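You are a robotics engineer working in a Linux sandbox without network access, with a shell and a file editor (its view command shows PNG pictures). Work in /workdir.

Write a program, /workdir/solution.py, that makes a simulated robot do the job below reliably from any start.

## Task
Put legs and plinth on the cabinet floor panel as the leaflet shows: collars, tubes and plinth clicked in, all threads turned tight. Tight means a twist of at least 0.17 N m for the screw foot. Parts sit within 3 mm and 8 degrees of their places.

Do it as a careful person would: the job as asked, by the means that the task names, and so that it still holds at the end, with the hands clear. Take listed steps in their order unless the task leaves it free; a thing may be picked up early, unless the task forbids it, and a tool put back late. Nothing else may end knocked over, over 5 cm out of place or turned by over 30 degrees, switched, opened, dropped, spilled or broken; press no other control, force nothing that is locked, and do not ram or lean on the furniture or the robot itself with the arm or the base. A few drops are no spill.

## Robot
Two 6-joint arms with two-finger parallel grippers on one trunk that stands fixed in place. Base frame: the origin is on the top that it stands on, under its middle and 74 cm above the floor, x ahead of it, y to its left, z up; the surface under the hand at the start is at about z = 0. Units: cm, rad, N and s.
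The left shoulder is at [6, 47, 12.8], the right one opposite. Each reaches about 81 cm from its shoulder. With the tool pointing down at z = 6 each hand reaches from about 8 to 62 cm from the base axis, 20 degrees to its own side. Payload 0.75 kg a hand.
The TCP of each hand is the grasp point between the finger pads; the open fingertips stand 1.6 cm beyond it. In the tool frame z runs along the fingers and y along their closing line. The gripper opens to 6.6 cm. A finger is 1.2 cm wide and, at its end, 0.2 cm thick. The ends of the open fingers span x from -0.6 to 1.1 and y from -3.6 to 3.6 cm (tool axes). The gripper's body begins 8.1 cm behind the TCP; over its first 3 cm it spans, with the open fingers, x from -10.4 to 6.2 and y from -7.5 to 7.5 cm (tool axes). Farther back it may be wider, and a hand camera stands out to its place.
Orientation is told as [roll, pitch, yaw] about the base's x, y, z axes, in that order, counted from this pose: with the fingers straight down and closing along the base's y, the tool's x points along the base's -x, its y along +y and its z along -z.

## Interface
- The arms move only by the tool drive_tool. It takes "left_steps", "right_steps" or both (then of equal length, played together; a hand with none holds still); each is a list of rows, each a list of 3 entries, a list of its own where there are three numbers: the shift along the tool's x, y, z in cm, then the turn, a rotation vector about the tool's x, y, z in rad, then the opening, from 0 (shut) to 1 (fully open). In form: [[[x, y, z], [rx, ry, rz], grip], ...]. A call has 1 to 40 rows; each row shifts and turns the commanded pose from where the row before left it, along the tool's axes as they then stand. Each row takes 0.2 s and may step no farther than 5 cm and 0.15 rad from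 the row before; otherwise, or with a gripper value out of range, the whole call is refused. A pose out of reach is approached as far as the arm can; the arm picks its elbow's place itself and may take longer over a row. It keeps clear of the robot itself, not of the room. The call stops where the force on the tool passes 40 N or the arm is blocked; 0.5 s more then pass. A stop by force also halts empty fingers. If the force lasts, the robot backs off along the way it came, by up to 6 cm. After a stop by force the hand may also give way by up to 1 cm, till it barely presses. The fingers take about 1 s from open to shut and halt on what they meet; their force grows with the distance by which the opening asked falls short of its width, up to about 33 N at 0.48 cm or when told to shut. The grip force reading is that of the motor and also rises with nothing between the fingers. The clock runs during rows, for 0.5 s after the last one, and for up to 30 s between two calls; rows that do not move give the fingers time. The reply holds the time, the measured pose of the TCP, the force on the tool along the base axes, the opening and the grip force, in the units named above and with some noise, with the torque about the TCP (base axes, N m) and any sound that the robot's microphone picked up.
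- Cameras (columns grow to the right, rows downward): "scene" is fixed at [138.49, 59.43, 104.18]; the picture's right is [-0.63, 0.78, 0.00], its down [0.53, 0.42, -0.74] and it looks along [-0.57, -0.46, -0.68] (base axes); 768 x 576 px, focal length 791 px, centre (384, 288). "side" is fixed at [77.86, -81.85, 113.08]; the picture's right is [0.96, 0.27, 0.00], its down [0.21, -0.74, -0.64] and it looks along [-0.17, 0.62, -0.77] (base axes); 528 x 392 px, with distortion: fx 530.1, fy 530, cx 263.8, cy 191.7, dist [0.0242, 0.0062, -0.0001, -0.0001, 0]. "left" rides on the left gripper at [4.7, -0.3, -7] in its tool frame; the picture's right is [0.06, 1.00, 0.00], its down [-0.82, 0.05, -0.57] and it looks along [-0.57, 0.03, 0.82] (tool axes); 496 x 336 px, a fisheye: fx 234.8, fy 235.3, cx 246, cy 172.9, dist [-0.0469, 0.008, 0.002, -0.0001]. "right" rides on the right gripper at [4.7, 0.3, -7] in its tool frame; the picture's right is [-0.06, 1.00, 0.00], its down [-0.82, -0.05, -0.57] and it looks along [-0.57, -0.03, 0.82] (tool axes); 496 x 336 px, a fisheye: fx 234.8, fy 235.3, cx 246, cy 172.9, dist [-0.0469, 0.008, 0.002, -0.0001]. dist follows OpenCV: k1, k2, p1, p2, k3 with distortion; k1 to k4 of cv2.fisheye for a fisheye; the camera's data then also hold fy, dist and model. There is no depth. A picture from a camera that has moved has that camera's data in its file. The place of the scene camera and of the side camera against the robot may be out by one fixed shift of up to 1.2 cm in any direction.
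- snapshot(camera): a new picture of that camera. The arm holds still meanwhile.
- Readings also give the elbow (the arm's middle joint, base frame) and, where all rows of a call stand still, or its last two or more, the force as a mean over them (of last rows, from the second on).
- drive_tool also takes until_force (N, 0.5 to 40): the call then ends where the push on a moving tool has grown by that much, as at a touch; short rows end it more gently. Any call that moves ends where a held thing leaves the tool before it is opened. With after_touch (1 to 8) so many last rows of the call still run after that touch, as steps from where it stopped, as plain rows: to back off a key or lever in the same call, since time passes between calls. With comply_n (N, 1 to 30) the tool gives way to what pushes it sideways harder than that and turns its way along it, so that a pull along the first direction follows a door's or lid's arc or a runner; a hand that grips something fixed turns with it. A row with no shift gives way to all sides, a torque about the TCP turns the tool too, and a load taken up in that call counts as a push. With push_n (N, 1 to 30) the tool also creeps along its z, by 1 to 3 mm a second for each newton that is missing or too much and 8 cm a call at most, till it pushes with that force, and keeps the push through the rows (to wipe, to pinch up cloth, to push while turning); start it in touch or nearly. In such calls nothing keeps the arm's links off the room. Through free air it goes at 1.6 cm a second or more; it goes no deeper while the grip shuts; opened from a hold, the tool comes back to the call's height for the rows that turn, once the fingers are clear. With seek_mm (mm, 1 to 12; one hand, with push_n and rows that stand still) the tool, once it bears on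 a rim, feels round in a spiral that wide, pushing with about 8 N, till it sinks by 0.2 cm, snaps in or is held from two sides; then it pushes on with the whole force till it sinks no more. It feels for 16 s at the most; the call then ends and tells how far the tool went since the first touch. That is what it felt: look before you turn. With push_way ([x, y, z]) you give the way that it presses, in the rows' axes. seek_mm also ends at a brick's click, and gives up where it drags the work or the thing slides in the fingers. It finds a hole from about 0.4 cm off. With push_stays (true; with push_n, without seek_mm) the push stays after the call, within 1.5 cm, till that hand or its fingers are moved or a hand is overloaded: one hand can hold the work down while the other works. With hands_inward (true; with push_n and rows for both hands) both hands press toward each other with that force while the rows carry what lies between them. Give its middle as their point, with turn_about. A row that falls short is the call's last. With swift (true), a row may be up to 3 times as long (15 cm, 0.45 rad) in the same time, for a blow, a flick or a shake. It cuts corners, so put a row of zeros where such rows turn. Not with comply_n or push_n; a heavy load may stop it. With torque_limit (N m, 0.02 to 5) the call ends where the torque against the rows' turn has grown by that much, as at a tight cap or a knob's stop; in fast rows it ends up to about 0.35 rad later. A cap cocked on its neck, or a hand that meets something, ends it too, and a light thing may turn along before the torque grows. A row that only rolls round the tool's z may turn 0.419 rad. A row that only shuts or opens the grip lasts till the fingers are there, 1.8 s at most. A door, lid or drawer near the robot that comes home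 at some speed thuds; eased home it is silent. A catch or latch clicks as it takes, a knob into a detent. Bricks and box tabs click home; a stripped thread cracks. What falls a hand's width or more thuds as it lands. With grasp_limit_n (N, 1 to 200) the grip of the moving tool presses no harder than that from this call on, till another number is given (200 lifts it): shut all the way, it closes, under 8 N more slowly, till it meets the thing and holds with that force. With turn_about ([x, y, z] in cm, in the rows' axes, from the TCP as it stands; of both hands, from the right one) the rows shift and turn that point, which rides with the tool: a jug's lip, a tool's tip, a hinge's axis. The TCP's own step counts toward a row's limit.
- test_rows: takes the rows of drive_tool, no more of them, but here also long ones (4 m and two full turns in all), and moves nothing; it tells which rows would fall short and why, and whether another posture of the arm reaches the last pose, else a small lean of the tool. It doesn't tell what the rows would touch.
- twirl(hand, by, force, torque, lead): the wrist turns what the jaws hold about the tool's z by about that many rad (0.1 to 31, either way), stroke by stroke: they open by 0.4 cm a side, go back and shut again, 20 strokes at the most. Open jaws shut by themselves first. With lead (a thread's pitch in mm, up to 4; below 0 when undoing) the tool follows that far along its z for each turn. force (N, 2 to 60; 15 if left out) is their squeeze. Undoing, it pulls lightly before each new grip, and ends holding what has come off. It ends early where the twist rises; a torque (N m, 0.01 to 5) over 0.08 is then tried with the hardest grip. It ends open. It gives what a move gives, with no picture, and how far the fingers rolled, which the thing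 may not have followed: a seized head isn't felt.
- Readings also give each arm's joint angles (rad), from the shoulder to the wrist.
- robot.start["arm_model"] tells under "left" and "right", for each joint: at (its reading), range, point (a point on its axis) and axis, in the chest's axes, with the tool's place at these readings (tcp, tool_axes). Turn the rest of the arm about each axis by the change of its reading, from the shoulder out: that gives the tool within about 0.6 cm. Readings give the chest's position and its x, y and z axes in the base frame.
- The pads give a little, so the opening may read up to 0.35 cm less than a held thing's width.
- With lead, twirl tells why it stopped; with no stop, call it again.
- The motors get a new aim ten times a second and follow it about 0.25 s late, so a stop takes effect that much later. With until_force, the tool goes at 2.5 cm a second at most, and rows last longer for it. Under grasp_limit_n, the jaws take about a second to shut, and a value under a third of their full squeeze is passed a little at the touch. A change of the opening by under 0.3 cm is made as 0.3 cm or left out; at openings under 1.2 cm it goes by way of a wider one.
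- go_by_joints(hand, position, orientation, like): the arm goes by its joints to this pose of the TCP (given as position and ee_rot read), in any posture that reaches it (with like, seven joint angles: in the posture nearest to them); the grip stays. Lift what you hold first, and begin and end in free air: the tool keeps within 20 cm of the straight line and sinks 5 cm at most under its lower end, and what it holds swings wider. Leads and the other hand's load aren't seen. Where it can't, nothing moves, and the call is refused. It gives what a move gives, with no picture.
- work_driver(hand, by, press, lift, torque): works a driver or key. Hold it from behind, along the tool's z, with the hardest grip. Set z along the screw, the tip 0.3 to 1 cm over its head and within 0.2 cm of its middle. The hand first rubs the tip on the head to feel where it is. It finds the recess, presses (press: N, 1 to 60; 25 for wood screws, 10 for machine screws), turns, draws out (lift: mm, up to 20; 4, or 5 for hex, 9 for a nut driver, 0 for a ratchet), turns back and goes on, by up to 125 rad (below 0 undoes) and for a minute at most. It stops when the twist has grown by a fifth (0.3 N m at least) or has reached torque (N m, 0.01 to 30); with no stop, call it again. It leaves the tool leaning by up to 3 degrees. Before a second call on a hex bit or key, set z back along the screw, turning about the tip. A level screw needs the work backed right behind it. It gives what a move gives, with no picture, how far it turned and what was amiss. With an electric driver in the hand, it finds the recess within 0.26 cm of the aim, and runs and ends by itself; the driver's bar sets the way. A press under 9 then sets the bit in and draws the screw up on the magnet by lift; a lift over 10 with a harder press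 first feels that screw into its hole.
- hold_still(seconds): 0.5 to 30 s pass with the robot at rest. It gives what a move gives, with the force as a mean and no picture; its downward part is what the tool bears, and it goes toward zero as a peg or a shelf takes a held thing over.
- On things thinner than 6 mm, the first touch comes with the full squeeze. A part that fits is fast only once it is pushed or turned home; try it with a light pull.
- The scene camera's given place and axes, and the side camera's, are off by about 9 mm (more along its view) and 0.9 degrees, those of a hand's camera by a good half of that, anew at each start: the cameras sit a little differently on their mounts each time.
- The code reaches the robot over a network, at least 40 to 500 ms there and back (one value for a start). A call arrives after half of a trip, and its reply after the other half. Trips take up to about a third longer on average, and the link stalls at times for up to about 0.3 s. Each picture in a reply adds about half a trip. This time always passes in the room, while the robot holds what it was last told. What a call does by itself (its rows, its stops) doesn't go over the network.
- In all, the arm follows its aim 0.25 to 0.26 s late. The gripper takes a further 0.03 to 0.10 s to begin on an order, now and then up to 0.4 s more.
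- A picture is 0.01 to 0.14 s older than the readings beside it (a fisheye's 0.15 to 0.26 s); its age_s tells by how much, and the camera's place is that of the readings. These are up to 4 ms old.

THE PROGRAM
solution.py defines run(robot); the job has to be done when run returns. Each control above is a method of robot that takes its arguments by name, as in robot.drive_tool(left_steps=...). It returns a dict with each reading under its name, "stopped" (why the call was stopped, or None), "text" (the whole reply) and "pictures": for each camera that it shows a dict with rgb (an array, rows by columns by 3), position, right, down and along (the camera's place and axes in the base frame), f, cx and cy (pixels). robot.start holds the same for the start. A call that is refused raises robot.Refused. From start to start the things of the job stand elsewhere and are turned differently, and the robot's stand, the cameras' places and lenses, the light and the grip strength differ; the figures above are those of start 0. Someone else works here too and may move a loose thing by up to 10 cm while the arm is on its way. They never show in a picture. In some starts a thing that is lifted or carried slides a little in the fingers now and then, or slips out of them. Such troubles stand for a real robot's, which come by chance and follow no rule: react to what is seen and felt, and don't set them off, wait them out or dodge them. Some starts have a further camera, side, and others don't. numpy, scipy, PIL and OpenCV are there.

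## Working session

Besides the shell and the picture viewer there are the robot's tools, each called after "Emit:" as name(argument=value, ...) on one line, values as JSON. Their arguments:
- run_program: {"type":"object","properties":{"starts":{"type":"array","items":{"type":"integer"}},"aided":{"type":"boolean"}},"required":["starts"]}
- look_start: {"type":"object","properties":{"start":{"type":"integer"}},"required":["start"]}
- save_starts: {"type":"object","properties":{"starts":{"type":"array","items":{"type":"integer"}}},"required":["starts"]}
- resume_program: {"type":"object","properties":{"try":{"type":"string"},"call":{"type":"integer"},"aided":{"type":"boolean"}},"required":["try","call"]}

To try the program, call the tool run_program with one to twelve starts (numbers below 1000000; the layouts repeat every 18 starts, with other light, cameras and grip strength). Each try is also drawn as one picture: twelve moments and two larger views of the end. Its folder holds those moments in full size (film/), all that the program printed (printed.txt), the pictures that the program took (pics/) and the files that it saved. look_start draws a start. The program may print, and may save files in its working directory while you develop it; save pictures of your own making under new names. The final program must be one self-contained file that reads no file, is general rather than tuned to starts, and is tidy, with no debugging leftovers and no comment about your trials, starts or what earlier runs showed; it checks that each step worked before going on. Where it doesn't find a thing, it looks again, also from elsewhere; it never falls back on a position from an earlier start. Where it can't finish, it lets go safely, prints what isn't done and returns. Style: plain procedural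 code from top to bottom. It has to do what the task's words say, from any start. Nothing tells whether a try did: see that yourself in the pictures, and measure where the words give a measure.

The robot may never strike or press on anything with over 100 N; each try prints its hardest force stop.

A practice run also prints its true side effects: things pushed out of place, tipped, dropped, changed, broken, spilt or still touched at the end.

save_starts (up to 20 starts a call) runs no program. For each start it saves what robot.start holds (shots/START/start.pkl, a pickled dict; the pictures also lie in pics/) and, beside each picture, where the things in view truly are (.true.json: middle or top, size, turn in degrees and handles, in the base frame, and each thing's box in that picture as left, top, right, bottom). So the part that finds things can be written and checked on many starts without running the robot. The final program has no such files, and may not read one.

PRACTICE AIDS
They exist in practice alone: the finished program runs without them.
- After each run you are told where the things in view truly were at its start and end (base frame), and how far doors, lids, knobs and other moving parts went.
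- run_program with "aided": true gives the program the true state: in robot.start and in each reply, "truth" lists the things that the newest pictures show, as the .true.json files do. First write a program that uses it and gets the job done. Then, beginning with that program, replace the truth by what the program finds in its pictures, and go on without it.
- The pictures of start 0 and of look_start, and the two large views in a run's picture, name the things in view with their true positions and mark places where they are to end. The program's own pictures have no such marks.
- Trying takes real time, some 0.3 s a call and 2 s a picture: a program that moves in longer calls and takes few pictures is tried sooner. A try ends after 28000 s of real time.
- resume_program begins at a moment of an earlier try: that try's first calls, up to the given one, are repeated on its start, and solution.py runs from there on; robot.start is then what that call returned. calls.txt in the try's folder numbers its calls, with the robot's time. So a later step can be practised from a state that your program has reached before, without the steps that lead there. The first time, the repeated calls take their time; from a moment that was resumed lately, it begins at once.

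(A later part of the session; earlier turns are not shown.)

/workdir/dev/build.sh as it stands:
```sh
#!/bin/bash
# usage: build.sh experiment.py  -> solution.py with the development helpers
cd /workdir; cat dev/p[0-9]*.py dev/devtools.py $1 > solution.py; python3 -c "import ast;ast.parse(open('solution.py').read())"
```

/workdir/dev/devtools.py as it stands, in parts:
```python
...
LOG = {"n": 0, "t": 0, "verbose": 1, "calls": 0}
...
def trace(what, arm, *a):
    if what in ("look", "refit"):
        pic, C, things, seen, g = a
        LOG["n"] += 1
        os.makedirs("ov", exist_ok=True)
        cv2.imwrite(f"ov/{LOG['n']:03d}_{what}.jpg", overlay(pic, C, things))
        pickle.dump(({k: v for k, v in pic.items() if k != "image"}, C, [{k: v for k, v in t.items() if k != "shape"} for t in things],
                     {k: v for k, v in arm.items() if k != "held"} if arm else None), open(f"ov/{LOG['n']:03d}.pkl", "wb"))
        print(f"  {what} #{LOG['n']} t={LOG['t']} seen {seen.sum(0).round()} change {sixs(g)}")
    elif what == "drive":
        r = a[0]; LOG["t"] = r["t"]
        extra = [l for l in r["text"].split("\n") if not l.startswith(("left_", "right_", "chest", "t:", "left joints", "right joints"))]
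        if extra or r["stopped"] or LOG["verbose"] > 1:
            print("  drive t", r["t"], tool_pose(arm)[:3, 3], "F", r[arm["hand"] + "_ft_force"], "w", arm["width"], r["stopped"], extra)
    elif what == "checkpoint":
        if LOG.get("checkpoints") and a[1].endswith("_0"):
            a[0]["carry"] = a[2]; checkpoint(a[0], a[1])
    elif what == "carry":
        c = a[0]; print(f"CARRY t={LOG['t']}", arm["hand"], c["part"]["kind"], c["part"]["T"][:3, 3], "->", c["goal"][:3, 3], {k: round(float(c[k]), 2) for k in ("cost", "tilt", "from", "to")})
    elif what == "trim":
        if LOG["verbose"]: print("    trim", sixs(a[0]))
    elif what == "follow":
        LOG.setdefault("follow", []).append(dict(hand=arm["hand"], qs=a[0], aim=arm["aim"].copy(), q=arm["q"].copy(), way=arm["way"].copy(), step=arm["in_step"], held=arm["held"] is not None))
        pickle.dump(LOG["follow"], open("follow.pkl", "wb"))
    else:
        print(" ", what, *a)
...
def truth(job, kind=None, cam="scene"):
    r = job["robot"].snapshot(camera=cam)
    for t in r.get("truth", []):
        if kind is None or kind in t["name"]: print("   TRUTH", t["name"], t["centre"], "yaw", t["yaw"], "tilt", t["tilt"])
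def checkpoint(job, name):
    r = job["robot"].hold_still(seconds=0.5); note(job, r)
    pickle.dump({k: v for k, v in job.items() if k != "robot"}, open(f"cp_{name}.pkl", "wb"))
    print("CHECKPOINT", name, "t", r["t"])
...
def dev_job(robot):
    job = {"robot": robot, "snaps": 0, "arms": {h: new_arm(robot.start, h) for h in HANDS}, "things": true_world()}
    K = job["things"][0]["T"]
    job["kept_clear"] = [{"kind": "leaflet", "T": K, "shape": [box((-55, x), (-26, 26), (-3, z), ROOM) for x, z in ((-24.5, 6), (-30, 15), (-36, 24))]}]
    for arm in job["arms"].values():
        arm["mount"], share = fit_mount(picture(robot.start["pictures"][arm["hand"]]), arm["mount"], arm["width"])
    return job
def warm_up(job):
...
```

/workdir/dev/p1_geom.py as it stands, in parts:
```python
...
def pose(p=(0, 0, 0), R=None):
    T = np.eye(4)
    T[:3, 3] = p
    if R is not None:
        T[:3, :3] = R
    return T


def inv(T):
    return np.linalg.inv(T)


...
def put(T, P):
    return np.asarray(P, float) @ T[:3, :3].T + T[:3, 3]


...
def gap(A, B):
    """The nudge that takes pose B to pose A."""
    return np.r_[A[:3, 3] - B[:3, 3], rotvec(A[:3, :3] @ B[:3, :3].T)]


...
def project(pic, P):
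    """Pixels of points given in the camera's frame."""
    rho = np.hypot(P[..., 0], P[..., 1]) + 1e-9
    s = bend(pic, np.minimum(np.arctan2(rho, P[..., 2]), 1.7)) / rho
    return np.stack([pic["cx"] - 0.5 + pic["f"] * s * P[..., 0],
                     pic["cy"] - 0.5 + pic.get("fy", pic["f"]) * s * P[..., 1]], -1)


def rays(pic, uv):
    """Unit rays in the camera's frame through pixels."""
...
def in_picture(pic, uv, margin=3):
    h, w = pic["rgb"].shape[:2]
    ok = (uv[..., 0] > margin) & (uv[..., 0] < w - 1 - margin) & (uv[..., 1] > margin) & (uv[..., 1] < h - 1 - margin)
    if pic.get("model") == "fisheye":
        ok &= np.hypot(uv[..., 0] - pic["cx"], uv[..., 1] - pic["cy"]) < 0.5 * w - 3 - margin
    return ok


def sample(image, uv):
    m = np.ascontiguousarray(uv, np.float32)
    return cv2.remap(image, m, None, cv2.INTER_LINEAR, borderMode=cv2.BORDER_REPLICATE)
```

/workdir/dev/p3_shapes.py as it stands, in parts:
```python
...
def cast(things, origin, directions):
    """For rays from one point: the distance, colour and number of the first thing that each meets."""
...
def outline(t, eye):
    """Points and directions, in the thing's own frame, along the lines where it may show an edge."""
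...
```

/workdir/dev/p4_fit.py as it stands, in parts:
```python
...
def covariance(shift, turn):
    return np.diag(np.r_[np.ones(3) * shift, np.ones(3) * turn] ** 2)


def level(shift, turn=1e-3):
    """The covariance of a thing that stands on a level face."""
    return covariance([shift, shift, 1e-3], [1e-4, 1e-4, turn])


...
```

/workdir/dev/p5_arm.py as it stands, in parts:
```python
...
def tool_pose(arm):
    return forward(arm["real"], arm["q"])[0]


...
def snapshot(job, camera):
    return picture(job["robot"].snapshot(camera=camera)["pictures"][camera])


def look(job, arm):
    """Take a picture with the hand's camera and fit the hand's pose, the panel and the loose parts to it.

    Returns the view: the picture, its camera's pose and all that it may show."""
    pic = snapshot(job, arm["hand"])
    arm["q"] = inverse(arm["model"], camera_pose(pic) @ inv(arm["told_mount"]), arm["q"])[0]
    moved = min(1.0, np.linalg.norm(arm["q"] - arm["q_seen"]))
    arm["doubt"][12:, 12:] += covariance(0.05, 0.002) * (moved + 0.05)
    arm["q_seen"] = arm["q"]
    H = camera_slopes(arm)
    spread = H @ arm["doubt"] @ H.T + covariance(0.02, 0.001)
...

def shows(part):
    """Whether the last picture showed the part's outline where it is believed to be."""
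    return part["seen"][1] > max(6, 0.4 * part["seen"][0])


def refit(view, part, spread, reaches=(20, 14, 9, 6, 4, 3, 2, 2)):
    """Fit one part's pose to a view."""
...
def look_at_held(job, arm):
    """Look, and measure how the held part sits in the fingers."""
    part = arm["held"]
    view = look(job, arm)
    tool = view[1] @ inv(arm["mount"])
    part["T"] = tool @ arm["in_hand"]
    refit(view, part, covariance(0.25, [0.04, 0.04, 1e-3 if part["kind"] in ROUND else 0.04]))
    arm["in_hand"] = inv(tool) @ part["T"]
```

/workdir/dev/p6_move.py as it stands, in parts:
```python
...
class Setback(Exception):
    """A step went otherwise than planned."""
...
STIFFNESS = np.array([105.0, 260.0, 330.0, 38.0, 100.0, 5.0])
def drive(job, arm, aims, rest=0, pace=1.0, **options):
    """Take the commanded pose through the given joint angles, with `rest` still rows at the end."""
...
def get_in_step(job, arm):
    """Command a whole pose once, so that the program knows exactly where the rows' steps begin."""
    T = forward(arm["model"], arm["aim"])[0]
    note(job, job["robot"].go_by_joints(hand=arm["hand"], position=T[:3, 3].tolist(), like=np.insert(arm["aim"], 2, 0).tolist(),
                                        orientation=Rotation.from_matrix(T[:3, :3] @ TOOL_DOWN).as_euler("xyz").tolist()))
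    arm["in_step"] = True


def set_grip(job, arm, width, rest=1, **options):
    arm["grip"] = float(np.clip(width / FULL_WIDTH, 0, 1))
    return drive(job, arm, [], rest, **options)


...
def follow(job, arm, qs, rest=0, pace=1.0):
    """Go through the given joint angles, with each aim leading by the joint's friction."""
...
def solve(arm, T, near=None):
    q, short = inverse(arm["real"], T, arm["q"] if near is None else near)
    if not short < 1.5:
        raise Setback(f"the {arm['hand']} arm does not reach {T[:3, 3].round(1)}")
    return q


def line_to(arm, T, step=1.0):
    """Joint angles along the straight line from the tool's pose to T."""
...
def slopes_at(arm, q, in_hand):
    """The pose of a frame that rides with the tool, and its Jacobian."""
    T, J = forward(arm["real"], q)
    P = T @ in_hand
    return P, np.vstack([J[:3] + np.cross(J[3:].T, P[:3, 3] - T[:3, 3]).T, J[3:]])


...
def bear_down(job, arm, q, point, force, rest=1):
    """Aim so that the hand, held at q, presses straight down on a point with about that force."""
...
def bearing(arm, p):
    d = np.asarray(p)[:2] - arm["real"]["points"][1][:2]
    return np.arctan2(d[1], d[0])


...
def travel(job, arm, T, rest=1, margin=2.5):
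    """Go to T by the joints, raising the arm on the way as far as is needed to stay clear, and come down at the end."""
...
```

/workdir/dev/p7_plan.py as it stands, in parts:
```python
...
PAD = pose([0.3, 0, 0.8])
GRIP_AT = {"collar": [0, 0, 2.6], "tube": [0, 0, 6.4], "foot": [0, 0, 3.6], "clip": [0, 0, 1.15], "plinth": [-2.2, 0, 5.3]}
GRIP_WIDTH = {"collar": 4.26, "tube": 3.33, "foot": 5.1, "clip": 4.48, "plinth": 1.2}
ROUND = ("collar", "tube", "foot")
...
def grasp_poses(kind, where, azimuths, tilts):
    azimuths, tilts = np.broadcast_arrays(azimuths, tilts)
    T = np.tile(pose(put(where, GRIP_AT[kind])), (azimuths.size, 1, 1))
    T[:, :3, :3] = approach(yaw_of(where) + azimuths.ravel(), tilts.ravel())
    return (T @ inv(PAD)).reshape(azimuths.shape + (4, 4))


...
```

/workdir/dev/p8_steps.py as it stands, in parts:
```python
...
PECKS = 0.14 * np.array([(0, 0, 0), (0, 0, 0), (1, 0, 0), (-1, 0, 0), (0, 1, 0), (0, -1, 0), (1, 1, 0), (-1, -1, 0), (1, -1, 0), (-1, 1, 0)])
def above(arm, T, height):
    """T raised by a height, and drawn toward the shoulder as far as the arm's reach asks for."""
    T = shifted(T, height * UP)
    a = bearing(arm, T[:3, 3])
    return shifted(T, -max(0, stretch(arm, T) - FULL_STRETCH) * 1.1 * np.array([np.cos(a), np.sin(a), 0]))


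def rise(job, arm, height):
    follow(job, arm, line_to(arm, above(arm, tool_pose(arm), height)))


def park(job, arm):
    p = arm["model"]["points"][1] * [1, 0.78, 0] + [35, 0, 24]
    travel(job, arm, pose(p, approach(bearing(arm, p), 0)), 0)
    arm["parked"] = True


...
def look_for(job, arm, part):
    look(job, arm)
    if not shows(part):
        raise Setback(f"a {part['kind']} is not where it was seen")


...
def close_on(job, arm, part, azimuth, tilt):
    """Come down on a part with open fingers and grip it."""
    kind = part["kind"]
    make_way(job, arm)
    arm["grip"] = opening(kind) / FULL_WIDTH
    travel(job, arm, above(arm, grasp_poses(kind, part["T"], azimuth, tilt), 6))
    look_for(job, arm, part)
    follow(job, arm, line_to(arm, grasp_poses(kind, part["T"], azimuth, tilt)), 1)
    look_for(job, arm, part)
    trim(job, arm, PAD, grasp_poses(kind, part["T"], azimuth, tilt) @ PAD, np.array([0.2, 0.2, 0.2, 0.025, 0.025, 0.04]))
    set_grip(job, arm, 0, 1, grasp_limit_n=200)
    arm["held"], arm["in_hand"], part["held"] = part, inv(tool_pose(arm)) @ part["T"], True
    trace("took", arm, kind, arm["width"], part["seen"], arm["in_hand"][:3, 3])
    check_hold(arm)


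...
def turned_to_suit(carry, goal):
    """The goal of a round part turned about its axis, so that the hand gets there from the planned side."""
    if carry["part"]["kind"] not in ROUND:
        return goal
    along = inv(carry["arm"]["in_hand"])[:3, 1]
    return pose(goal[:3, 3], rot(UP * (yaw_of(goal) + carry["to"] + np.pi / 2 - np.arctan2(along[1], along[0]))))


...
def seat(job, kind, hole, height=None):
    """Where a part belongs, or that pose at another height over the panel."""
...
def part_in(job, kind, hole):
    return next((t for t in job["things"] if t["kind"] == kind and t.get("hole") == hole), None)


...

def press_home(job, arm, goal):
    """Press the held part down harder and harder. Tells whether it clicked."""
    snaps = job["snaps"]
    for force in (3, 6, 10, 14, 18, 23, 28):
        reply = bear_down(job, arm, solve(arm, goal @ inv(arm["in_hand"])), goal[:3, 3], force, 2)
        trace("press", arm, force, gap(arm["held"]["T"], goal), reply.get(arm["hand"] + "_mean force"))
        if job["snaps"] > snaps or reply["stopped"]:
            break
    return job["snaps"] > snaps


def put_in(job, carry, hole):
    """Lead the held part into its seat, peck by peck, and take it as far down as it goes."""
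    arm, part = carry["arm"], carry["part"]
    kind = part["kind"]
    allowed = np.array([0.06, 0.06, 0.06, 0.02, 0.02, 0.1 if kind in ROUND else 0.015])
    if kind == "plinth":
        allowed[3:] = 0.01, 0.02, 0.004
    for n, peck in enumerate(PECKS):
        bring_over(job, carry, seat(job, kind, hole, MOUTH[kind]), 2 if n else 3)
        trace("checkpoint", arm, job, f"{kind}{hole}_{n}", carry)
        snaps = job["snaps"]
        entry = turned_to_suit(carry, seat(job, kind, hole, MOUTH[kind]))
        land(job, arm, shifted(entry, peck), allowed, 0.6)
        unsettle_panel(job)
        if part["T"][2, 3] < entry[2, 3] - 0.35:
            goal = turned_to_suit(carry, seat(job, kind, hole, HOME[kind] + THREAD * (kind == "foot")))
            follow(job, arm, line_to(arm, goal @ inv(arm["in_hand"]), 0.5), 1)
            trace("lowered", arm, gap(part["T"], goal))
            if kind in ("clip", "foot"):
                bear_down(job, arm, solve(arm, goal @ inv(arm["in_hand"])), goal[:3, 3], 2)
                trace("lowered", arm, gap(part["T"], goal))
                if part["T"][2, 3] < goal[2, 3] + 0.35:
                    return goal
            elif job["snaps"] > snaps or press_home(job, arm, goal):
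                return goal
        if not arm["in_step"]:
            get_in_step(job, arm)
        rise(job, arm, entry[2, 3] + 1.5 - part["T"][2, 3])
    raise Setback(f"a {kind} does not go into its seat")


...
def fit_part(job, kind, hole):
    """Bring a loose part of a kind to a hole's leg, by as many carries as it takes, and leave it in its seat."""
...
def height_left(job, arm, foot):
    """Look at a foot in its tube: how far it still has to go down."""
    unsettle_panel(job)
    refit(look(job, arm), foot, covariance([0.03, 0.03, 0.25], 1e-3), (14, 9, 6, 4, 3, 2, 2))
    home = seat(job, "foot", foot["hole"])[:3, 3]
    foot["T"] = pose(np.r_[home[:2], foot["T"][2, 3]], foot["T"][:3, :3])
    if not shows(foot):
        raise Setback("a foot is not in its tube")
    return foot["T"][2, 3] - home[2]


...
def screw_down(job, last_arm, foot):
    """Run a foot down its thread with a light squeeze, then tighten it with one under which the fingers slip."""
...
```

```bash
cd /workdir; python3 - <<'E'
def sub(f,a,b,n=1):
    s=open(f).read(); assert s.count(a)==n,(f,a,s.count(a)); open(f,'w').write(s.replace(a,b))
sub('dev/p7_plan.py','"collar": [0, 0, 2.6]','"collar": [0, 0, 2.9]')
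sub('dev/p5_arm.py','''def shows(part):
    """Whether the last picture showed the part's outline where it is believed to be."""
    return part["seen"][1] > max(6, 0.4 * part["seen"][0])
''','''def shows(view, part):
    """Whether a view shows the part where it is believed to be: most of its outline, or for a black part its whole body."""
    pic, C, things = view
    if part["seen"][1] > max(6, 0.5 * part["seen"][0]):
        return True
    uv = project(pic, put(inv(C) @ part["T"], outline(part, C[:3, 3])[:, :3]))
    uv = np.stack(np.meshgrid(*np.linspace(uv.min(0), uv.max(0), 40).T), -1)
    owner = cast(things, C[:3, 3], rays(pic, uv.reshape(-1, 2)) @ C[:3, :3].T)[2].reshape(40, 40)
    own = (owner == next(k for k, t in enumerate(things) if t is part)) & in_picture(pic, uv)
    own = cv2.erode(own.astype(np.uint8), np.ones((3, 3))) > 0
    dark = sample(pic["image"], uv).mean(2)[own] < 65 * pic.get("gain", 1.0)
    trace("fill", None, part["kind"], part["seen"], own.sum(), dark.sum())
    return part["kind"] in ROUND and len(dark) > 100 and dark.mean() > 0.85
''')
f='dev/p8_steps.py'
sub(f,'''    look(job, arm)
    if not shows(part):
        raise Setback(f"a {part''','''    if not shows(look(job, arm), part):
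        raise Setback(f"a {part''')
sub(f,'''    refit(look(job, arm), foot, covariance([0.03, 0.03, 0.25], 1e-3), (14, 9, 6, 4, 3, 2, 2))''','''    view = look(job, arm)
    refit(view, foot, covariance([0.03, 0.03, 0.25], 1e-3), (14, 9, 6, 4, 3, 2, 2))''')
sub(f,'if not shows(foot):','if not shows(view, foot):')
sub(f,'''    travel(job, arm, above(arm, grasp_poses(kind, part["T"], azimuth, tilt), 6))
    look_for(job, arm, part)
    follow(job, arm, line_to(arm, grasp_poses(kind, part["T"], azimuth, tilt)), 1)
    look_for(job, arm, part)
''','''    travel(job, arm, above(arm, grasp_poses(kind, part["T"], azimuth, tilt), 6))
    look_for(job, arm, part)
    for height in (3, 0):
        follow(job, arm, line_to(arm, above(arm, grasp_poses(kind, part["T"], azimuth, tilt), height)), 1)
        look_for(job, arm, part)
''')
s=open(f).read()
a=s.index('def press_home'); b=s.index('def put_in')
s=s[:a]+'''def press_home(job, arm, goal, clicks):
    """Press the held part down harder and harder, till the job's count of clicks has passed `clicks`.

    The elbow's aim is eased so that the force that is read stays upright."""
    hand = arm["hand"]
    reply = bear_down(job, arm, solve(arm, goal @ inv(arm["in_hand"])), goal[:3, 3], 4, 2)
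    out = np.array([np.cos(bearing(arm, goal[:3, 3])), np.sin(bearing(arm, goal[:3, 3])), 0])
    for force in (9, 14, 19, 23, 26, 29, 31, 33, 35, 36, 37, 37, 37):
        if job["snaps"] > clicks or reply["stopped"]:
            break
        read = np.array(reply[hand + "_mean force"])
        trace("press", arm, gap(arm["held"]["T"], goal)[:3], read)
        J = slopes_at(arm, arm["q"], arm["in_hand"])[1]
        torque = -J[2] * np.clip(force - read[2], -3, 7) + 0.7 * (out @ J[:3]) * (read @ out) * [0, 1, 1, 0, 0, 0]
        reply = drive(job, arm, [arm["aim"] + torque / 100 / STIFFNESS], 3)
    trace("pressed", arm, job["snaps"] - clicks, gap(arm["held"]["T"], goal)[:3], reply.get(hand + "_mean force"))


'''+s[b:]
open(f,'w').write(s)
sub(f,'''        snaps = job["snaps"]
        entry =''','''        entry =''')
sub(f,'''    for n, peck in enumerate(PECKS):''','''    clicks = job["snaps"]
    for n, peck in enumerate(PECKS):''')
sub(f,'''            elif job["snaps"] > snaps or press_home(job, arm, goal):
                return goal
        if not arm["in_step"]:
            get_in_step(job, arm)
        rise(job, arm, entry[2, 3] + 1.5 - part["T"][2, 3])
''','''            else:
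                press_home(job, arm, goal, clicks + (kind == "plinth"))
                bear_down(job, arm, arm["q"], goal[:3, 3], 0)
        if job["snaps"] > clicks and kind not in ("clip", "foot"):
            return turned_to_suit(carry, seat(job, kind, hole))
        rise(job, arm, entry[2, 3] + 1.5 - part["T"][2, 3])
''')
sub('dev/devtools.py','''if not l.startswith(("left_", "right_", "chest", "t:", "left joints", "right joints"))]''','''if not l.startswith(("left_", "right_", "chest", "t:", "left joints", "right joints", "stop"))]''')
sub('dev/devtools.py','''"w", arm["width"], r["stopped"], extra)''','''"w", arm["width"], (r["stopped"] or "")[:90], extra)''')
s=open('dev/devtools.py').read()
s+='''NAMES = {"collar": ("leg collar", 1.68), "tube": ("leg tube", 4.07), "foot": ("screw foot", 2.0), "clip": ("plinth clip", .8)}
def survey_by_truth(job):
    seen = job["robot"].snapshot(camera="scene")["truth"]
    for kind, (name, h) in NAMES.items():
        true = [t for t in seen if t["name"] == name]
        mine = [t for t in job["things"] if t["kind"] == kind]
        def mid(m): return put(m["T"], [-1.0 * (kind == "clip"), 0, h])
        while true and mine:
            t, m = min(((t, m) for t in true for m in mine), key=lambda p: np.linalg.norm(mid(p[1]) - p[0]["centre"]))
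            true = [x for x in true if x is not t]; mine = [x for x in mine if x is not m]
            d = np.array(t["centre"]) - mid(m)
            if np.linalg.norm(d) > .6 or t["tilt"] > 8:
                print("   MOVED", kind, mid(m), t["centre"], "yaw", t["yaw"], "tilt", t["tilt"])
                if t["tilt"] > 8: return False
                if "hole" not in m:
                    m["T"] = pose(np.array(t["centre"]) - [-1.0 * (kind == "clip"), 0, h]); m["spread"] = level(.3, 1e-3 if kind in ROUND else .1)
    return True
def dev_recover(job):
    for arm in job["arms"].values():
        if arm["parked"]: continue
        print("   recover: width", arm["width"], "at", tool_pose(arm)[:3, 3])
        if arm["held"] is not None:
            arm["held"]["held"] = False; arm["held"] = None
        set_grip(job, arm, max(arm["width"] + 1.5, 5)); rise(job, arm, 6); park(job, arm)
    return survey_by_truth(job)
'''
open('dev/devtools.py','w').write(s)
E
cat > dev/e8.py <<'E'
STEPS = [("collar", h) for h in (3, 2, 1, 0)] + [("tube", h) for h in (3, 1, 2, 0)] + [("clip", h) for h in (0, 2)] + [("foot", h) for h in (1, 0, 3, 2)] + [("plinth", 0)]
def go_on(job):
    LOG["checkpoints"] = True
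    fails = 0
    for kind, hole in STEPS:
        while part_in(job, kind, hole) is None:
            checkpoint(job, f"before_{kind}{hole}")
            try:
                arm, part = fit_part(job, kind, hole)
                if kind == "foot": screw_down(job, arm, part)
            except Setback as e:
                print("SETBACK", e); fails += 1
                if fails > 4 or "seat" in str(e) or not dev_recover(job): return
        if kind in ("clip", "plinth"): truth(job, kind)
    for arm in job["arms"].values(): park(job, arm)
def run(robot):
    job = dev_job(robot)
    warm_up(job)
    try: go_on(job)
    finally: print("\n" * 1500 + "END")
E
dev/build.sh dev/e8.py
```

```text
(no output)
```

Emit:
run_program(starts=[12,3,7,1,2,4], aided=true)

```text
start 12: the program ran to its end; ended at 884 s after 481 calls; force stops 0; side effects: none; picture: runs/018_start12/film.png
truly, at the start (base frame, cm): plinth clip middle [63.5, 31.7, 1.7], turned 90.0 degrees; plinth clip middle [63.5, 40.7, 1.7], turned 90.0 degrees; leg collar middle [66.7, -20.5, 2.6], turned 90.0 degrees; leg tube middle [66.7, -29.5, 5.0], turned 90.0 degrees; screw foot middle [52.5, 31.7, 3.0], turned 90.0 degrees; leg collar middle [58.9, -29.5, 2.6], turned 90.0 degrees; leg tube middle [58.9, -20.5, 5.0], turned 90.0 degrees; screw foot middle [43.8, 31.7, 3.0], turned 90.0 degrees; leg collar middle [51.1, -20.5, 2.6], turned 90.0 degrees; leg tube middle [51.1, -29.5, 5.0], turned 90.0 degrees; screw foot middle [52.5, 40.7, 3.0], turned 90.0 degrees; leg collar middle [43.3, -29.5, 2.6], turned 90.0 degrees; leg tube middle [43.3, -20.5, 5.0], turned 90.0 degrees; screw foot middle [43.8, 40.7, 3.0], turned 90.0 degrees; plinth middle [42.9, 5.5, 5.5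], turned 90.0 degrees; leg leaflet middle [22.9, 2.3, 13.3], turned 89.0 degrees
truly, at the end (base frame, cm): plinth clip middle [63.5, 31.7, 1.7], turned 90.0 degrees; plinth clip middle [63.5, 40.7, 1.7], turned 90.0 degrees; leg collar middle [55.4, -8.1, 3.4], turned 127.0 degrees; leg tube middle [55.4, -8.1, 7.2], turned 112.0 degrees; screw foot middle [52.5, 31.7, 3.0], turned 90.0 degrees; leg collar middle [55.4, 18.9, 3.4], turned 127.0 degrees; leg tube middle [64.9, -8.1, 7.2], turned 90.0 degrees; screw foot middle [43.8, 31.7, 3.0], turned 90.0 degrees; leg collar middle [64.9, -8.1, 3.4], turned 98.0 degrees; leg tube middle [64.9, 18.9, 7.2], turned 137.0 degrees; screw foot middle [52.5, 40.7, 3.0], turned 90.0 degrees; leg collar middle [64.9, 18.9, 3.4], turned 148.0 degrees; leg tube middle [55.4, 18.9, 7.2], turned 110.0 degrees; screw foot middle [43.8, 40.7, 3.0], turned 90.0 degrees; plinth middle [42.9, 5.5, 5.5], turned 90.0 degrees; grey kit board middle [55.0, 5.5, 1.6], turned 90.0 degrees
n
   recover: width 6.29 at [64.6  31.82  3.02]
CHECKPOINT before_clip0 t 842.0
CARRY t=840.4 left clip [64.49 31.71  0.89] -> [55.48  2.42  2.7 ] {'cost': 0.49, 'tilt': 0.6, 'from': 5.76, 'to': 5.76}
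  look #109 t=853.1 seen [391. 330.] change [-0.  0. -0.] [0. 0. 0.]
  look #110 t=855.6 seen [315. 201.] change [-0.01  0.   -0.  ] [-0.  0. -0.]
  look #111 t=858.1 seen [159.  43.] change [-0.01 -0.01 -0.  ] [ 0. -0.  0.]
  fill clip [80. 19.] 765 380
SETBACK a clip is not where it was seen
   recover: width 6.29 at [64.55 32.1   3.08]
CHECKPOINT before_clip0 t 867.6
CARRY t=866.0 left clip [64.5  31.71  0.89] -> [55.49  2.41  2.7 ] {'cost': 0.49, 'tilt': 0.6, 'from': 5.76, 'to': 5.76}
  look #112 t=878.8 seen [392. 321.] change [-0.02 -0.   -0.02] [0.1 0.  0. ]
  look #113 t=881.3 seen [316. 204.] change [ 0.02 -0.    0.01] [-0. -0. -0.]
  look #114 t=883.9 seen [147.  42.] change [0.01 0.   0.  ] [-0. -0.  0.]
  fill clip [77. 17.] 768 345
SETBACK a clip is not where it was seen




























































































































































































































































































































































































































































































































































































































































































































































































































































































































































































































































































































































































































































































































































































































































































































































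END

start 3: the program ran to its end; ended at 797 s after 446 calls; force stops 0; side effects: none; picture: runs/018_start3/film.png
truly, at the start (base frame, cm): plinth clip middle [63.5, 31.7, 1.7], turned 90.0 degrees; plinth clip middle [63.5, 40.7, 1.7], turned 90.0 degrees; leg collar middle [66.7, -20.5, 2.6], turned 90.0 degrees; leg tube middle [66.7, -29.5, 5.0], turned 90.0 degrees; screw foot middle [52.5, 31.7, 3.0], turned 90.0 degrees; leg collar middle [58.9, -29.5, 2.6], turned 90.0 degrees; leg tube middle [58.9, -20.5, 5.0], turned 90.0 degrees; screw foot middle [43.8, 31.7, 3.0], turned 90.0 degrees; leg collar middle [51.1, -20.5, 2.6], turned 90.0 degrees; leg tube middle [51.1, -29.5, 5.0], turned 90.0 degrees; screw foot middle [52.5, 40.7, 3.0], turned 90.0 degrees; leg collar middle [43.3, -29.5, 2.6], turned 90.0 degrees; leg tube middle [43.3, -20.5, 5.0], turned 90.0 degrees; screw foot middle [43.8, 40.7, 3.0], turned 90.0 degrees; plinth middle [42.9, 5.5, 5.5], turned 90.0 degrees; leg leaflet middle [20.8, 3.4, 13.3], turned 79.0 degrees
truly, at the end (base frame, cm): plinth clip middle [54.4, 4.0, 3.5], turned 97.0 degrees; plinth clip middle [63.5, 40.7, 1.7], turned 90.0 degrees; leg collar middle [55.4, -8.1, 3.4], turned 133.0 degrees; leg tube middle [55.4, -8.1, 7.2], turned 112.0 degrees; screw foot middle [52.5, 31.7, 3.0], turned 90.0 degrees; leg collar middle [55.5, 18.9, 3.4], turned 142.0 degrees; leg tube middle [64.9, -8.2, 7.2], turned 89.0 degrees; screw foot middle [43.8, 31.7, 3.0], turned 90.0 degrees; leg collar middle [64.9, -8.2, 3.4], turned 98.0 degrees; leg tube middle [65.0, 18.8, 7.2], turned 138.0 degrees; screw foot middle [52.5, 40.7, 3.0], turned 90.0 degrees; leg collar middle [65.0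, 18.8, 3.4], turned 143.0 degrees; leg tube middle [55.5, 18.9, 7.2], turned 109.0 degrees; screw foot middle [43.8, 40.7, 3.0], turned 90.0 degrees; plinth middle [42.9, 5.5, 5.5], turned 90.0 degrees; cabinet floor panel middle [59.0, 5.4, 1.8], turned 90.0 degrees
.08]
CHECKPOINT before_clip0 t 762.8
CARRY t=761.2 right clip [55.41  4.13  2.69] -> [55.53 -8.08  5.05] {'cost': 1.83, 'tilt': 0.7, 'from': 0.39, 'to': 0.39}
  look #99 t=767.5 seen [500. 390.] change [-0.01 -0.01 -0.01] [ 0. -0.  0.]
  fill clip [89. 23.] 365 0
SETBACK a clip is not where it was seen
   recover: width 6.28 at [55.03  4.06 11.27]
CHECKPOINT before_clip0 t 777.1
CARRY t=775.6 right clip [55.41  4.13  2.69] -> [55.53 -8.09  5.05] {'cost': 1.85, 'tilt': 0.7, 'from': 0.39, 'to': 0.39}
  look #100 t=781.9 seen [488. 391.] change [-0.   -0.   -0.01] [-0. -0. -0.]
  fill clip [88. 35.] 416 2
SETBACK a clip is not where it was seen
   recover: width 6.28 at [55.14  4.01 10.9 ]
CHECKPOINT before_clip0 t 791.4
CARRY t=790.0 right clip [55.41  4.14  2.69] -> [55.53 -8.09  5.05] {'cost': 1.86, 'tilt': 0.7, 'from': 0.39, 'to': 0.39}
  look #101 t=796.3 seen [492. 385.] change [-0.   -0.01  0.  ] [-0. -0. -0.]
  fill clip [91. 29.] 392 0
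SETBACK a clip is not where it was seen




























































































































































































































































































































































































































































































































































































































































































































































































































































































































































































































































































































































































































































































































































































































































































































































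END

start 7: the program ran to its end; ended at 660 s after 398 calls; force stops 0; side effects: leg tube1 is still touched; picture: runs/018_start7/film.png
truly, at the start (base frame, cm): plinth clip middle [63.5, 31.7, 1.7], turned 90.0 degrees; plinth clip middle [63.5, 40.7, 1.7], turned 90.0 degrees; leg collar middle [66.7, -20.5, 2.6], turned 90.0 degrees; leg tube middle [66.7, -29.5, 5.0], turned 90.0 degrees; screw foot middle [52.5, 31.7, 3.0], turned 90.0 degrees; leg collar middle [58.9, -29.5, 2.6], turned 90.0 degrees; leg tube middle [58.9, -20.5, 5.0], turned 90.0 degrees; screw foot middle [43.8, 31.7, 3.0], turned 90.0 degrees; leg collar middle [51.1, -20.5, 2.6], turned 90.0 degrees; leg tube middle [51.1, -29.5, 5.0], turned 90.0 degrees; screw foot middle [52.5, 40.7, 3.0], turned 90.0 degrees; leg collar middle [43.3, -29.5, 2.6], turned 90.0 degrees; leg tube middle [43.3, -20.5, 5.0], turned 90.0 degrees; screw foot middle [43.8, 40.7, 3.0], turned 90.0 degrees; plinth middle [42.9, 5.5, 5.5], turned 90.0 degrees; leg leaflet middle [20.1, 9.1, 13.3], turned 94.0 degrees
truly, at the end (base frame, cm): plinth clip middle [63.5, 31.7, 1.7], turned 90.0 degrees; plinth clip middle [63.5, 40.7, 1.7], turned 90.0 degrees; leg collar middle [55.7, -8.0, 3.4], turned 128.0 degrees; leg tube middle [66.7, -29.5, 5.0], turned 90.0 degrees; screw foot middle [52.5, 31.7, 3.0], turned 90.0 degrees; leg collar middle [55.6, 19.0, 3.4], turned 158.0 degrees; leg tube middle [64.8, -8.0, 10.8], turned 98.0 degrees; screw foot middle [43.8, 31.7, 3.0], turned 90.0 degrees; leg collar middle [65.2, -8.0, 3.4], turned 97.0 degrees; leg tube middle [65.1, 19.0, 7.2], turned 142.0 degrees; screw foot middle [52.5, 40.7, 3.0], turned 90.0 degrees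; leg collar middle [65.1, 19.0, 3.4], turned 158.0 degrees; leg tube middle [60.2, -31.4, 5.0], turned 67.0 degrees; screw foot middle [43.8, 40.7, 3.0], turned 90.0 degrees; plinth middle [42.9, 5.5, 5.5], turned 90.0 degrees; cabinet floor panel middle [59.2, 5.5, 1.8], turned 90.0 degrees
 seen [70. 59.] change [-0.  0.  0.] [ 0.   0.1 -0. ]
    trim [0.35 0.11 0.  ] [ 0.1 -0.2 -0.2]
    trim [0.05 0.03 0.  ] [ 0.3  0.4 -0.2]
  landed tube [ 0.11  0.09  0.36  0.   -0.01  0.  ]
  look #95 t=640.8 seen [166. 144.] change [-0.01 -0.    0.  ] [-0. -0. -0.]
  refit #96 t=640.8 seen [68. 56.] change [0.02 0.   0.01] [ 0.1 -0.3  0. ]
    trim [ 0.31 -0.22  0.  ] [-0.1 -0.4 -0.5]
    trim [-0.1   0.08  0.  ] [ 0.6  0.7 -0.2]
    trim [-0.01  0.06 -0.  ] [-0.1  0.   0.7]
  landed tube [-0.16 -0.12  0.07 -0.    0.01 -0.01]
  look #97 t=650.2 seen [177. 158.] change [-0. -0. -0.] [-0. -0. -0.]
  refit #98 t=650.2 seen [68. 55.] change [ 0.  0. -0.] [0.  0.1 0. ]
    trim [ 0.27  0.15 -0.  ] [ 0.1 -0.5 -0.2]
    trim [0.01 0.15 0.  ] [ 0.2  0.3 -0.2]
    trim [ 0.18 -0.08  0.  ] [-0.6 -0.2 -0. ]
    trim [-0.19 -0.    0.  ] [-0.2  0.8 -0.1]
    trim [ 0.   -0.04  0.  ] [-0.3  0.4 -0. ]
  landed tube [-0.12 -0.04  0.09  0.   -0.   -0.  ]
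SETBACK a tube does not go into its seat




























































































































































































































































































































































































































































































































































































































































































































































































































































































































































































































































































































































































































































































































































































































































































































































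END

start 1: the program ran to its end; ended at 771 s after 436 calls; force stops 0; side effects: none; picture: runs/018_start1/film.png
truly, at the start (base frame, cm): plinth clip middle [63.5, 31.7, 1.7], turned 90.0 degrees; plinth clip middle [63.5, 40.7, 1.7], turned 90.0 degrees; leg collar middle [66.7, -20.5, 2.6], turned 90.0 degrees; leg tube middle [66.7, -29.5, 5.0], turned 90.0 degrees; screw foot middle [52.5, 31.7, 3.0], turned 90.0 degrees; leg collar middle [58.9, -29.5, 2.6], turned 90.0 degrees; leg tube middle [58.9, -20.5, 5.0], turned 90.0 degrees; screw foot middle [43.8, 31.7, 3.0], turned 90.0 degrees; leg collar middle [51.1, -20.5, 2.6], turned 90.0 degrees; leg tube middle [51.1, -29.5, 5.0], turned 90.0 degrees; screw foot middle [52.5, 40.7, 3.0], turned 90.0 degrees; leg collar middle [43.3, -29.5, 2.6], turned 90.0 degrees; leg tube middle [43.3, -20.5, 5.0], turned 90.0 degrees; screw foot middle [43.8, 40.7, 3.0], turned 90.0 degrees; plinth middle [42.9, 5.5, 5.5], turned 90.0 degrees; leg leaflet middle [22.1, 3.2, 13.3], turned 86.0 degrees
truly, at the end (base frame, cm): plinth clip middle [63.5, 31.7, 1.7], turned 90.0 degrees; plinth clip middle [63.5, 40.7, 1.7], turned 90.0 degrees; leg collar middle [64.9, -8.1, 3.4], turned 129.0 degrees; leg tube middle [55.4, 18.9, 7.2], turned 142.0 degrees; screw foot middle [52.5, 31.7, 3.0], turned 90.0 degrees; leg collar middle [55.4, 18.9, 3.4], turned 130.0 degrees; leg tube middle [64.9, -8.1, 7.2], turned 91.0 degrees; screw foot middle [43.8, 31.7, 3.0], turned 90.0 degrees; leg collar middle [55.4, -8.1, 3.4], turned 29.0 degrees; leg tube middle [64.9, 18.9, 7.2], turned 136.0 degrees; screw foot middle [52.5, 40.7, 3.0], turned 90.0 degrees; leg collar middle [64.9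, 18.9, 3.4], turned 137.0 degrees; leg tube middle [55.4, -8.1, 7.2], turned 89.0 degrees; screw foot middle [43.8, 40.7, 3.0], turned 90.0 degrees; plinth middle [42.9, 5.5, 5.5], turned 90.0 degrees; grey kit board middle [55.0, 5.5, 1.6], turned 90.0 degrees
seen
   recover: width 6.29 at [64.35 31.69  2.99]
CHECKPOINT before_clip0 t 732.4
CARRY t=730.9 left clip [64.5  31.7   0.89] -> [55.39  4.4   2.7 ] {'cost': 0.38, 'tilt': 0.6, 'from': 5.76, 'to': 5.76}
  look #94 t=742.5 seen [372. 306.] change [ 0.01 -0.    0.01] [ 0. -0.  0.]
  look #95 t=744.8 seen [307. 221.] change [ 0.01  0.   -0.02] [-0.  0. -0.]
  look #96 t=747.1 seen [140.  53.] change [-0.01  0.01  0.  ] [-0. -0. -0.]
  fill clip [78. 32.] 767 148
SETBACK a clip is not where it was seen
   recover: width 6.29 at [64.33 31.73  3.04]
CHECKPOINT before_clip0 t 756.4
CARRY t=754.9 left clip [64.52 31.7   0.89] -> [55.39  4.4   2.7 ] {'cost': 0.38, 'tilt': 0.6, 'from': 5.76, 'to': 5.76}
  look #97 t=766.5 seen [377. 312.] change [-0.01 -0.02  0.01] [ 0. -0.  0.]
  look #98 t=768.8 seen [304. 217.] change [0.02 0.   0.02] [-0. -0. -0.]
  look #99 t=771.0 seen [146.  57.] change [-0. -0.  0.] [ 0. -0. -0.]
  fill clip [81. 33.] 762 166
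SETBACK a clip is not where it was seen




























































































































































































































































































































































































































































































































































































































































































































































































































































































































































































































































































































































































































































































































































































































































































































































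END

start 2: the program ran to its end; ended at 712 s after 426 calls; force stops 0; side effects: leg tube0 is still touched; picture: runs/018_start2/film.png
truly, at the start (base frame, cm): plinth clip middle [63.5, 31.7, 1.7], turned 90.0 degrees; plinth clip middle [63.5, 40.7, 1.7], turned 90.0 degrees; leg collar middle [66.7, -20.5, 2.6], turned 90.0 degrees; leg tube middle [66.7, -29.5, 5.0], turned 90.0 degrees; screw foot middle [52.5, 31.7, 3.0], turned 90.0 degrees; leg collar middle [58.9, -29.5, 2.6], turned 90.0 degrees; leg tube middle [58.9, -20.5, 5.0], turned 90.0 degrees; screw foot middle [43.8, 31.7, 3.0], turned 90.0 degrees; leg collar middle [51.1, -20.5, 2.6], turned 90.0 degrees; leg tube middle [51.1, -29.5, 5.0], turned 90.0 degrees; screw foot middle [52.5, 40.7, 3.0], turned 90.0 degrees; leg collar middle [43.3, -29.5, 2.6], turned 90.0 degrees; leg tube middle [43.3, -20.5, 5.0], turned 90.0 degrees; screw foot middle [43.8, 40.7, 3.0], turned 90.0 degrees; plinth middle [42.9, 5.5, 5.5], turned 90.0 degrees; leg leaflet middle [17.2, 2.1, 13.3], turned 88.0 degrees
truly, at the end (base frame, cm): plinth clip middle [63.6, 31.7, 1.7], turned 90.0 degrees; plinth clip middle [63.6, 40.7, 1.7], turned 90.0 degrees; leg collar middle [65.1, -8.1, 3.4], turned 120.0 degrees; leg tube middle [55.8, 18.9, 11.2], turned 138.0 degrees; screw foot middle [52.5, 31.7, 3.0], turned 90.0 degrees; leg collar middle [55.7, 18.9, 3.4], turned 130.0 degrees; leg tube middle [65.1, -8.1, 7.2], turned 90.0 degrees; screw foot middle [43.8, 31.7, 3.0], turned 90.0 degrees; leg collar middle [55.6, -8.1, 3.4], turned 30.0 degrees; leg tube middle [65.2, 18.9, 7.2], turned 142.0 degrees; screw foot middle [52.5, 40.7, 3.0], turned 90.0 degrees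; leg collar middle [65.2, 18.9, 3.4], turned 142.0 degrees; leg tube middle [43.1, -20.2, 5.0], turned 83.0 degrees; screw foot middle [43.8, 40.7, 3.0], turned 90.0 degrees; plinth middle [42.9, 5.5, 5.5], turned 90.0 degrees; grey kit board middle [55.0, 5.5, 1.6], turned 90.0 degrees
88.8 seen [355. 319.] change [-0.01 -0.01 -0.02] [0.  0.1 0. ]
  refit #98 t=688.8 seen [55. 38.] change [-0.01  0.   -0.  ] [-0.   0.1  0. ]
    trim [-0.05 -0.13  0.  ] [-0.6 -0.5  0. ]
    trim [ 0.13  0.18 -0.  ] [ 0.2 -0.9 -0.2]
    trim [ 0.04  0.11 -0.  ] [-0.1 -0.5  0.1]
    trim [-0.07 -0.12  0.  ] [-0.8 -0.1  0.2]
    trim [ 0.1   0.13 -0.  ] [-0.1 -0.6  0.1]
    trim [-0.   -0.15 -0.  ] [-0.9 -0.3  0.4]
  landed tube [ 0.09  0.12  0.05  0.01  0.   -0.  ]
  look #99 t=701.1 seen [353. 320.] change [-0.   -0.01 -0.01] [-0.  0. -0.]
  refit #100 t=701.1 seen [54. 35.] change [-0.01  0.   -0.  ] [ 0.1  0.2 -0. ]
    trim [-0.12 -0.04 -0.  ] [-0.4 -0.8  0.2]
    trim [-0.06  0.03  0.  ] [-0.  -0.5  0.3]
    trim [ 0.09 -0.03 -0.  ] [-0.1 -0.7  0.3]
    trim [ 0.12 -0.09 -0.  ] [-0.3 -0.8  0.3]
    trim [ 0.1  -0.04 -0.  ] [-0.1 -0.7  0.3]
    trim [-0.18  0.06 -0.  ] [ 0.3 -0.   0.3]
  landed tube [ 0.12 -0.13 -0.29 -0.    0.   -0.01]
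SETBACK a tube does not go into its seat




























































































































































































































































































































































































































































































































































































































































































































































































































































































































































































































































































































































































































































































































































































































































































































































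END

start 4: the program ran to its end; ended at 797 s after 493 calls; force stops 0; side effects: none; picture: runs/018_start4/film.png
truly, at the start (base frame, cm): plinth clip middle [63.5, 31.7, 1.7], turned 90.0 degrees; plinth clip middle [63.5, 40.7, 1.7], turned 90.0 degrees; leg collar middle [66.7, -20.5, 2.6], turned 90.0 degrees; leg tube middle [66.7, -29.5, 5.0], turned 90.0 degrees; screw foot middle [52.5, 31.7, 3.0], turned 90.0 degrees; leg collar middle [58.9, -29.5, 2.6], turned 90.0 degrees; leg tube middle [58.9, -20.5, 5.0], turned 90.0 degrees; screw foot middle [43.8, 31.7, 3.0], turned 90.0 degrees; leg collar middle [51.1, -20.5, 2.6], turned 90.0 degrees; leg tube middle [51.1, -29.5, 5.0], turned 90.0 degrees; screw foot middle [52.5, 40.7, 3.0], turned 90.0 degrees; leg collar middle [43.3, -29.5, 2.6], turned 90.0 degrees; leg tube middle [43.3, -20.5, 5.0], turned 90.0 degrees; screw foot middle [43.8, 40.7, 3.0], turned 90.0 degrees; plinth middle [42.9, 5.5, 5.5], turned 90.0 degrees; leg leaflet middle [18.5, 4.0, 13.3], turned 98.0 degrees
truly, at the end (base frame, cm): plinth clip middle [63.5, 31.7, 1.7], turned 90.0 degrees; plinth clip middle [63.5, 40.7, 1.7], turned 90.0 degrees; leg collar middle [55.5, -8.0, 3.4], turned 136.0 degrees; leg tube middle [55.5, -8.0, 7.2], turned 113.0 degrees; screw foot middle [52.5, 31.7, 3.0], turned 90.0 degrees; leg collar middle [55.5, 19.0, 3.4], turned 149.0 degrees; leg tube middle [65.0, -8.0, 7.2], turned 90.0 degrees; screw foot middle [43.8, 31.7, 3.0], turned 90.0 degrees; leg collar middle [65.0, -8.0, 3.4], turned 96.0 degrees; leg tube middle [65.0, 19.0, 7.2], turned 137.0 degrees; screw foot middle [52.5, 40.7, 3.0], turned 90.0 degrees; leg collar middle [65.0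, 19.0, 3.4], turned 151.0 degrees; leg tube middle [55.5, 19.0, 7.2], turned 116.0 degrees; screw foot middle [43.8, 40.7, 3.0], turned 90.0 degrees; plinth middle [42.9, 5.5, 5.5], turned 90.0 degrees; grey kit board middle [55.0, 5.5, 1.6], turned 90.0 degrees
: width 6.27 at [64.32 32.18  3.05]
CHECKPOINT before_clip0 t 761.4
CARRY t=760.2 left clip [64.49 31.71  0.89] -> [55.5   2.41  2.7 ] {'cost': 0.49, 'tilt': 0.6, 'from': 5.76, 'to': 5.76}
  look #115 t=771.3 seen [340. 286.] change [ 0.01 -0.01  0.01] [ 0. -0. -0.]
  look #116 t=773.3 seen [266. 198.] change [-0.   -0.01  0.01] [-0. -0.  0.]
  look #117 t=775.3 seen [137.  45.] change [-0.    0.01 -0.02] [ 0. -0.  0.]
  fill clip [80. 23.] 744 245
SETBACK a clip is not where it was seen
   recover: width 6.27 at [64.21 31.86  3.1 ]
CHECKPOINT before_clip0 t 783.0
CARRY t=781.7 left clip [64.49 31.71  0.89] -> [55.52  2.42  2.7 ] {'cost': 0.49, 'tilt': 0.6, 'from': 5.76, 'to': 5.76}
  look #118 t=792.6 seen [338. 281.] change [-0.01 -0.02  0.01] [-0.  0.  0.]
  look #119 t=794.6 seen [268. 191.] change [0.01 0.01 0.01] [-0.  -0.   0.1]
  look #120 t=796.6 seen [136.  48.] change [ 0.    0.   -0.01] [ 0.  0. -0.]
  fill clip [81. 26.] 745 247
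SETBACK a clip is not where it was seen




























































































































































































































































































































































































































































































































































































































































































































































































































































































































































































































































































































































































































































































































































































































































































































































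END
```

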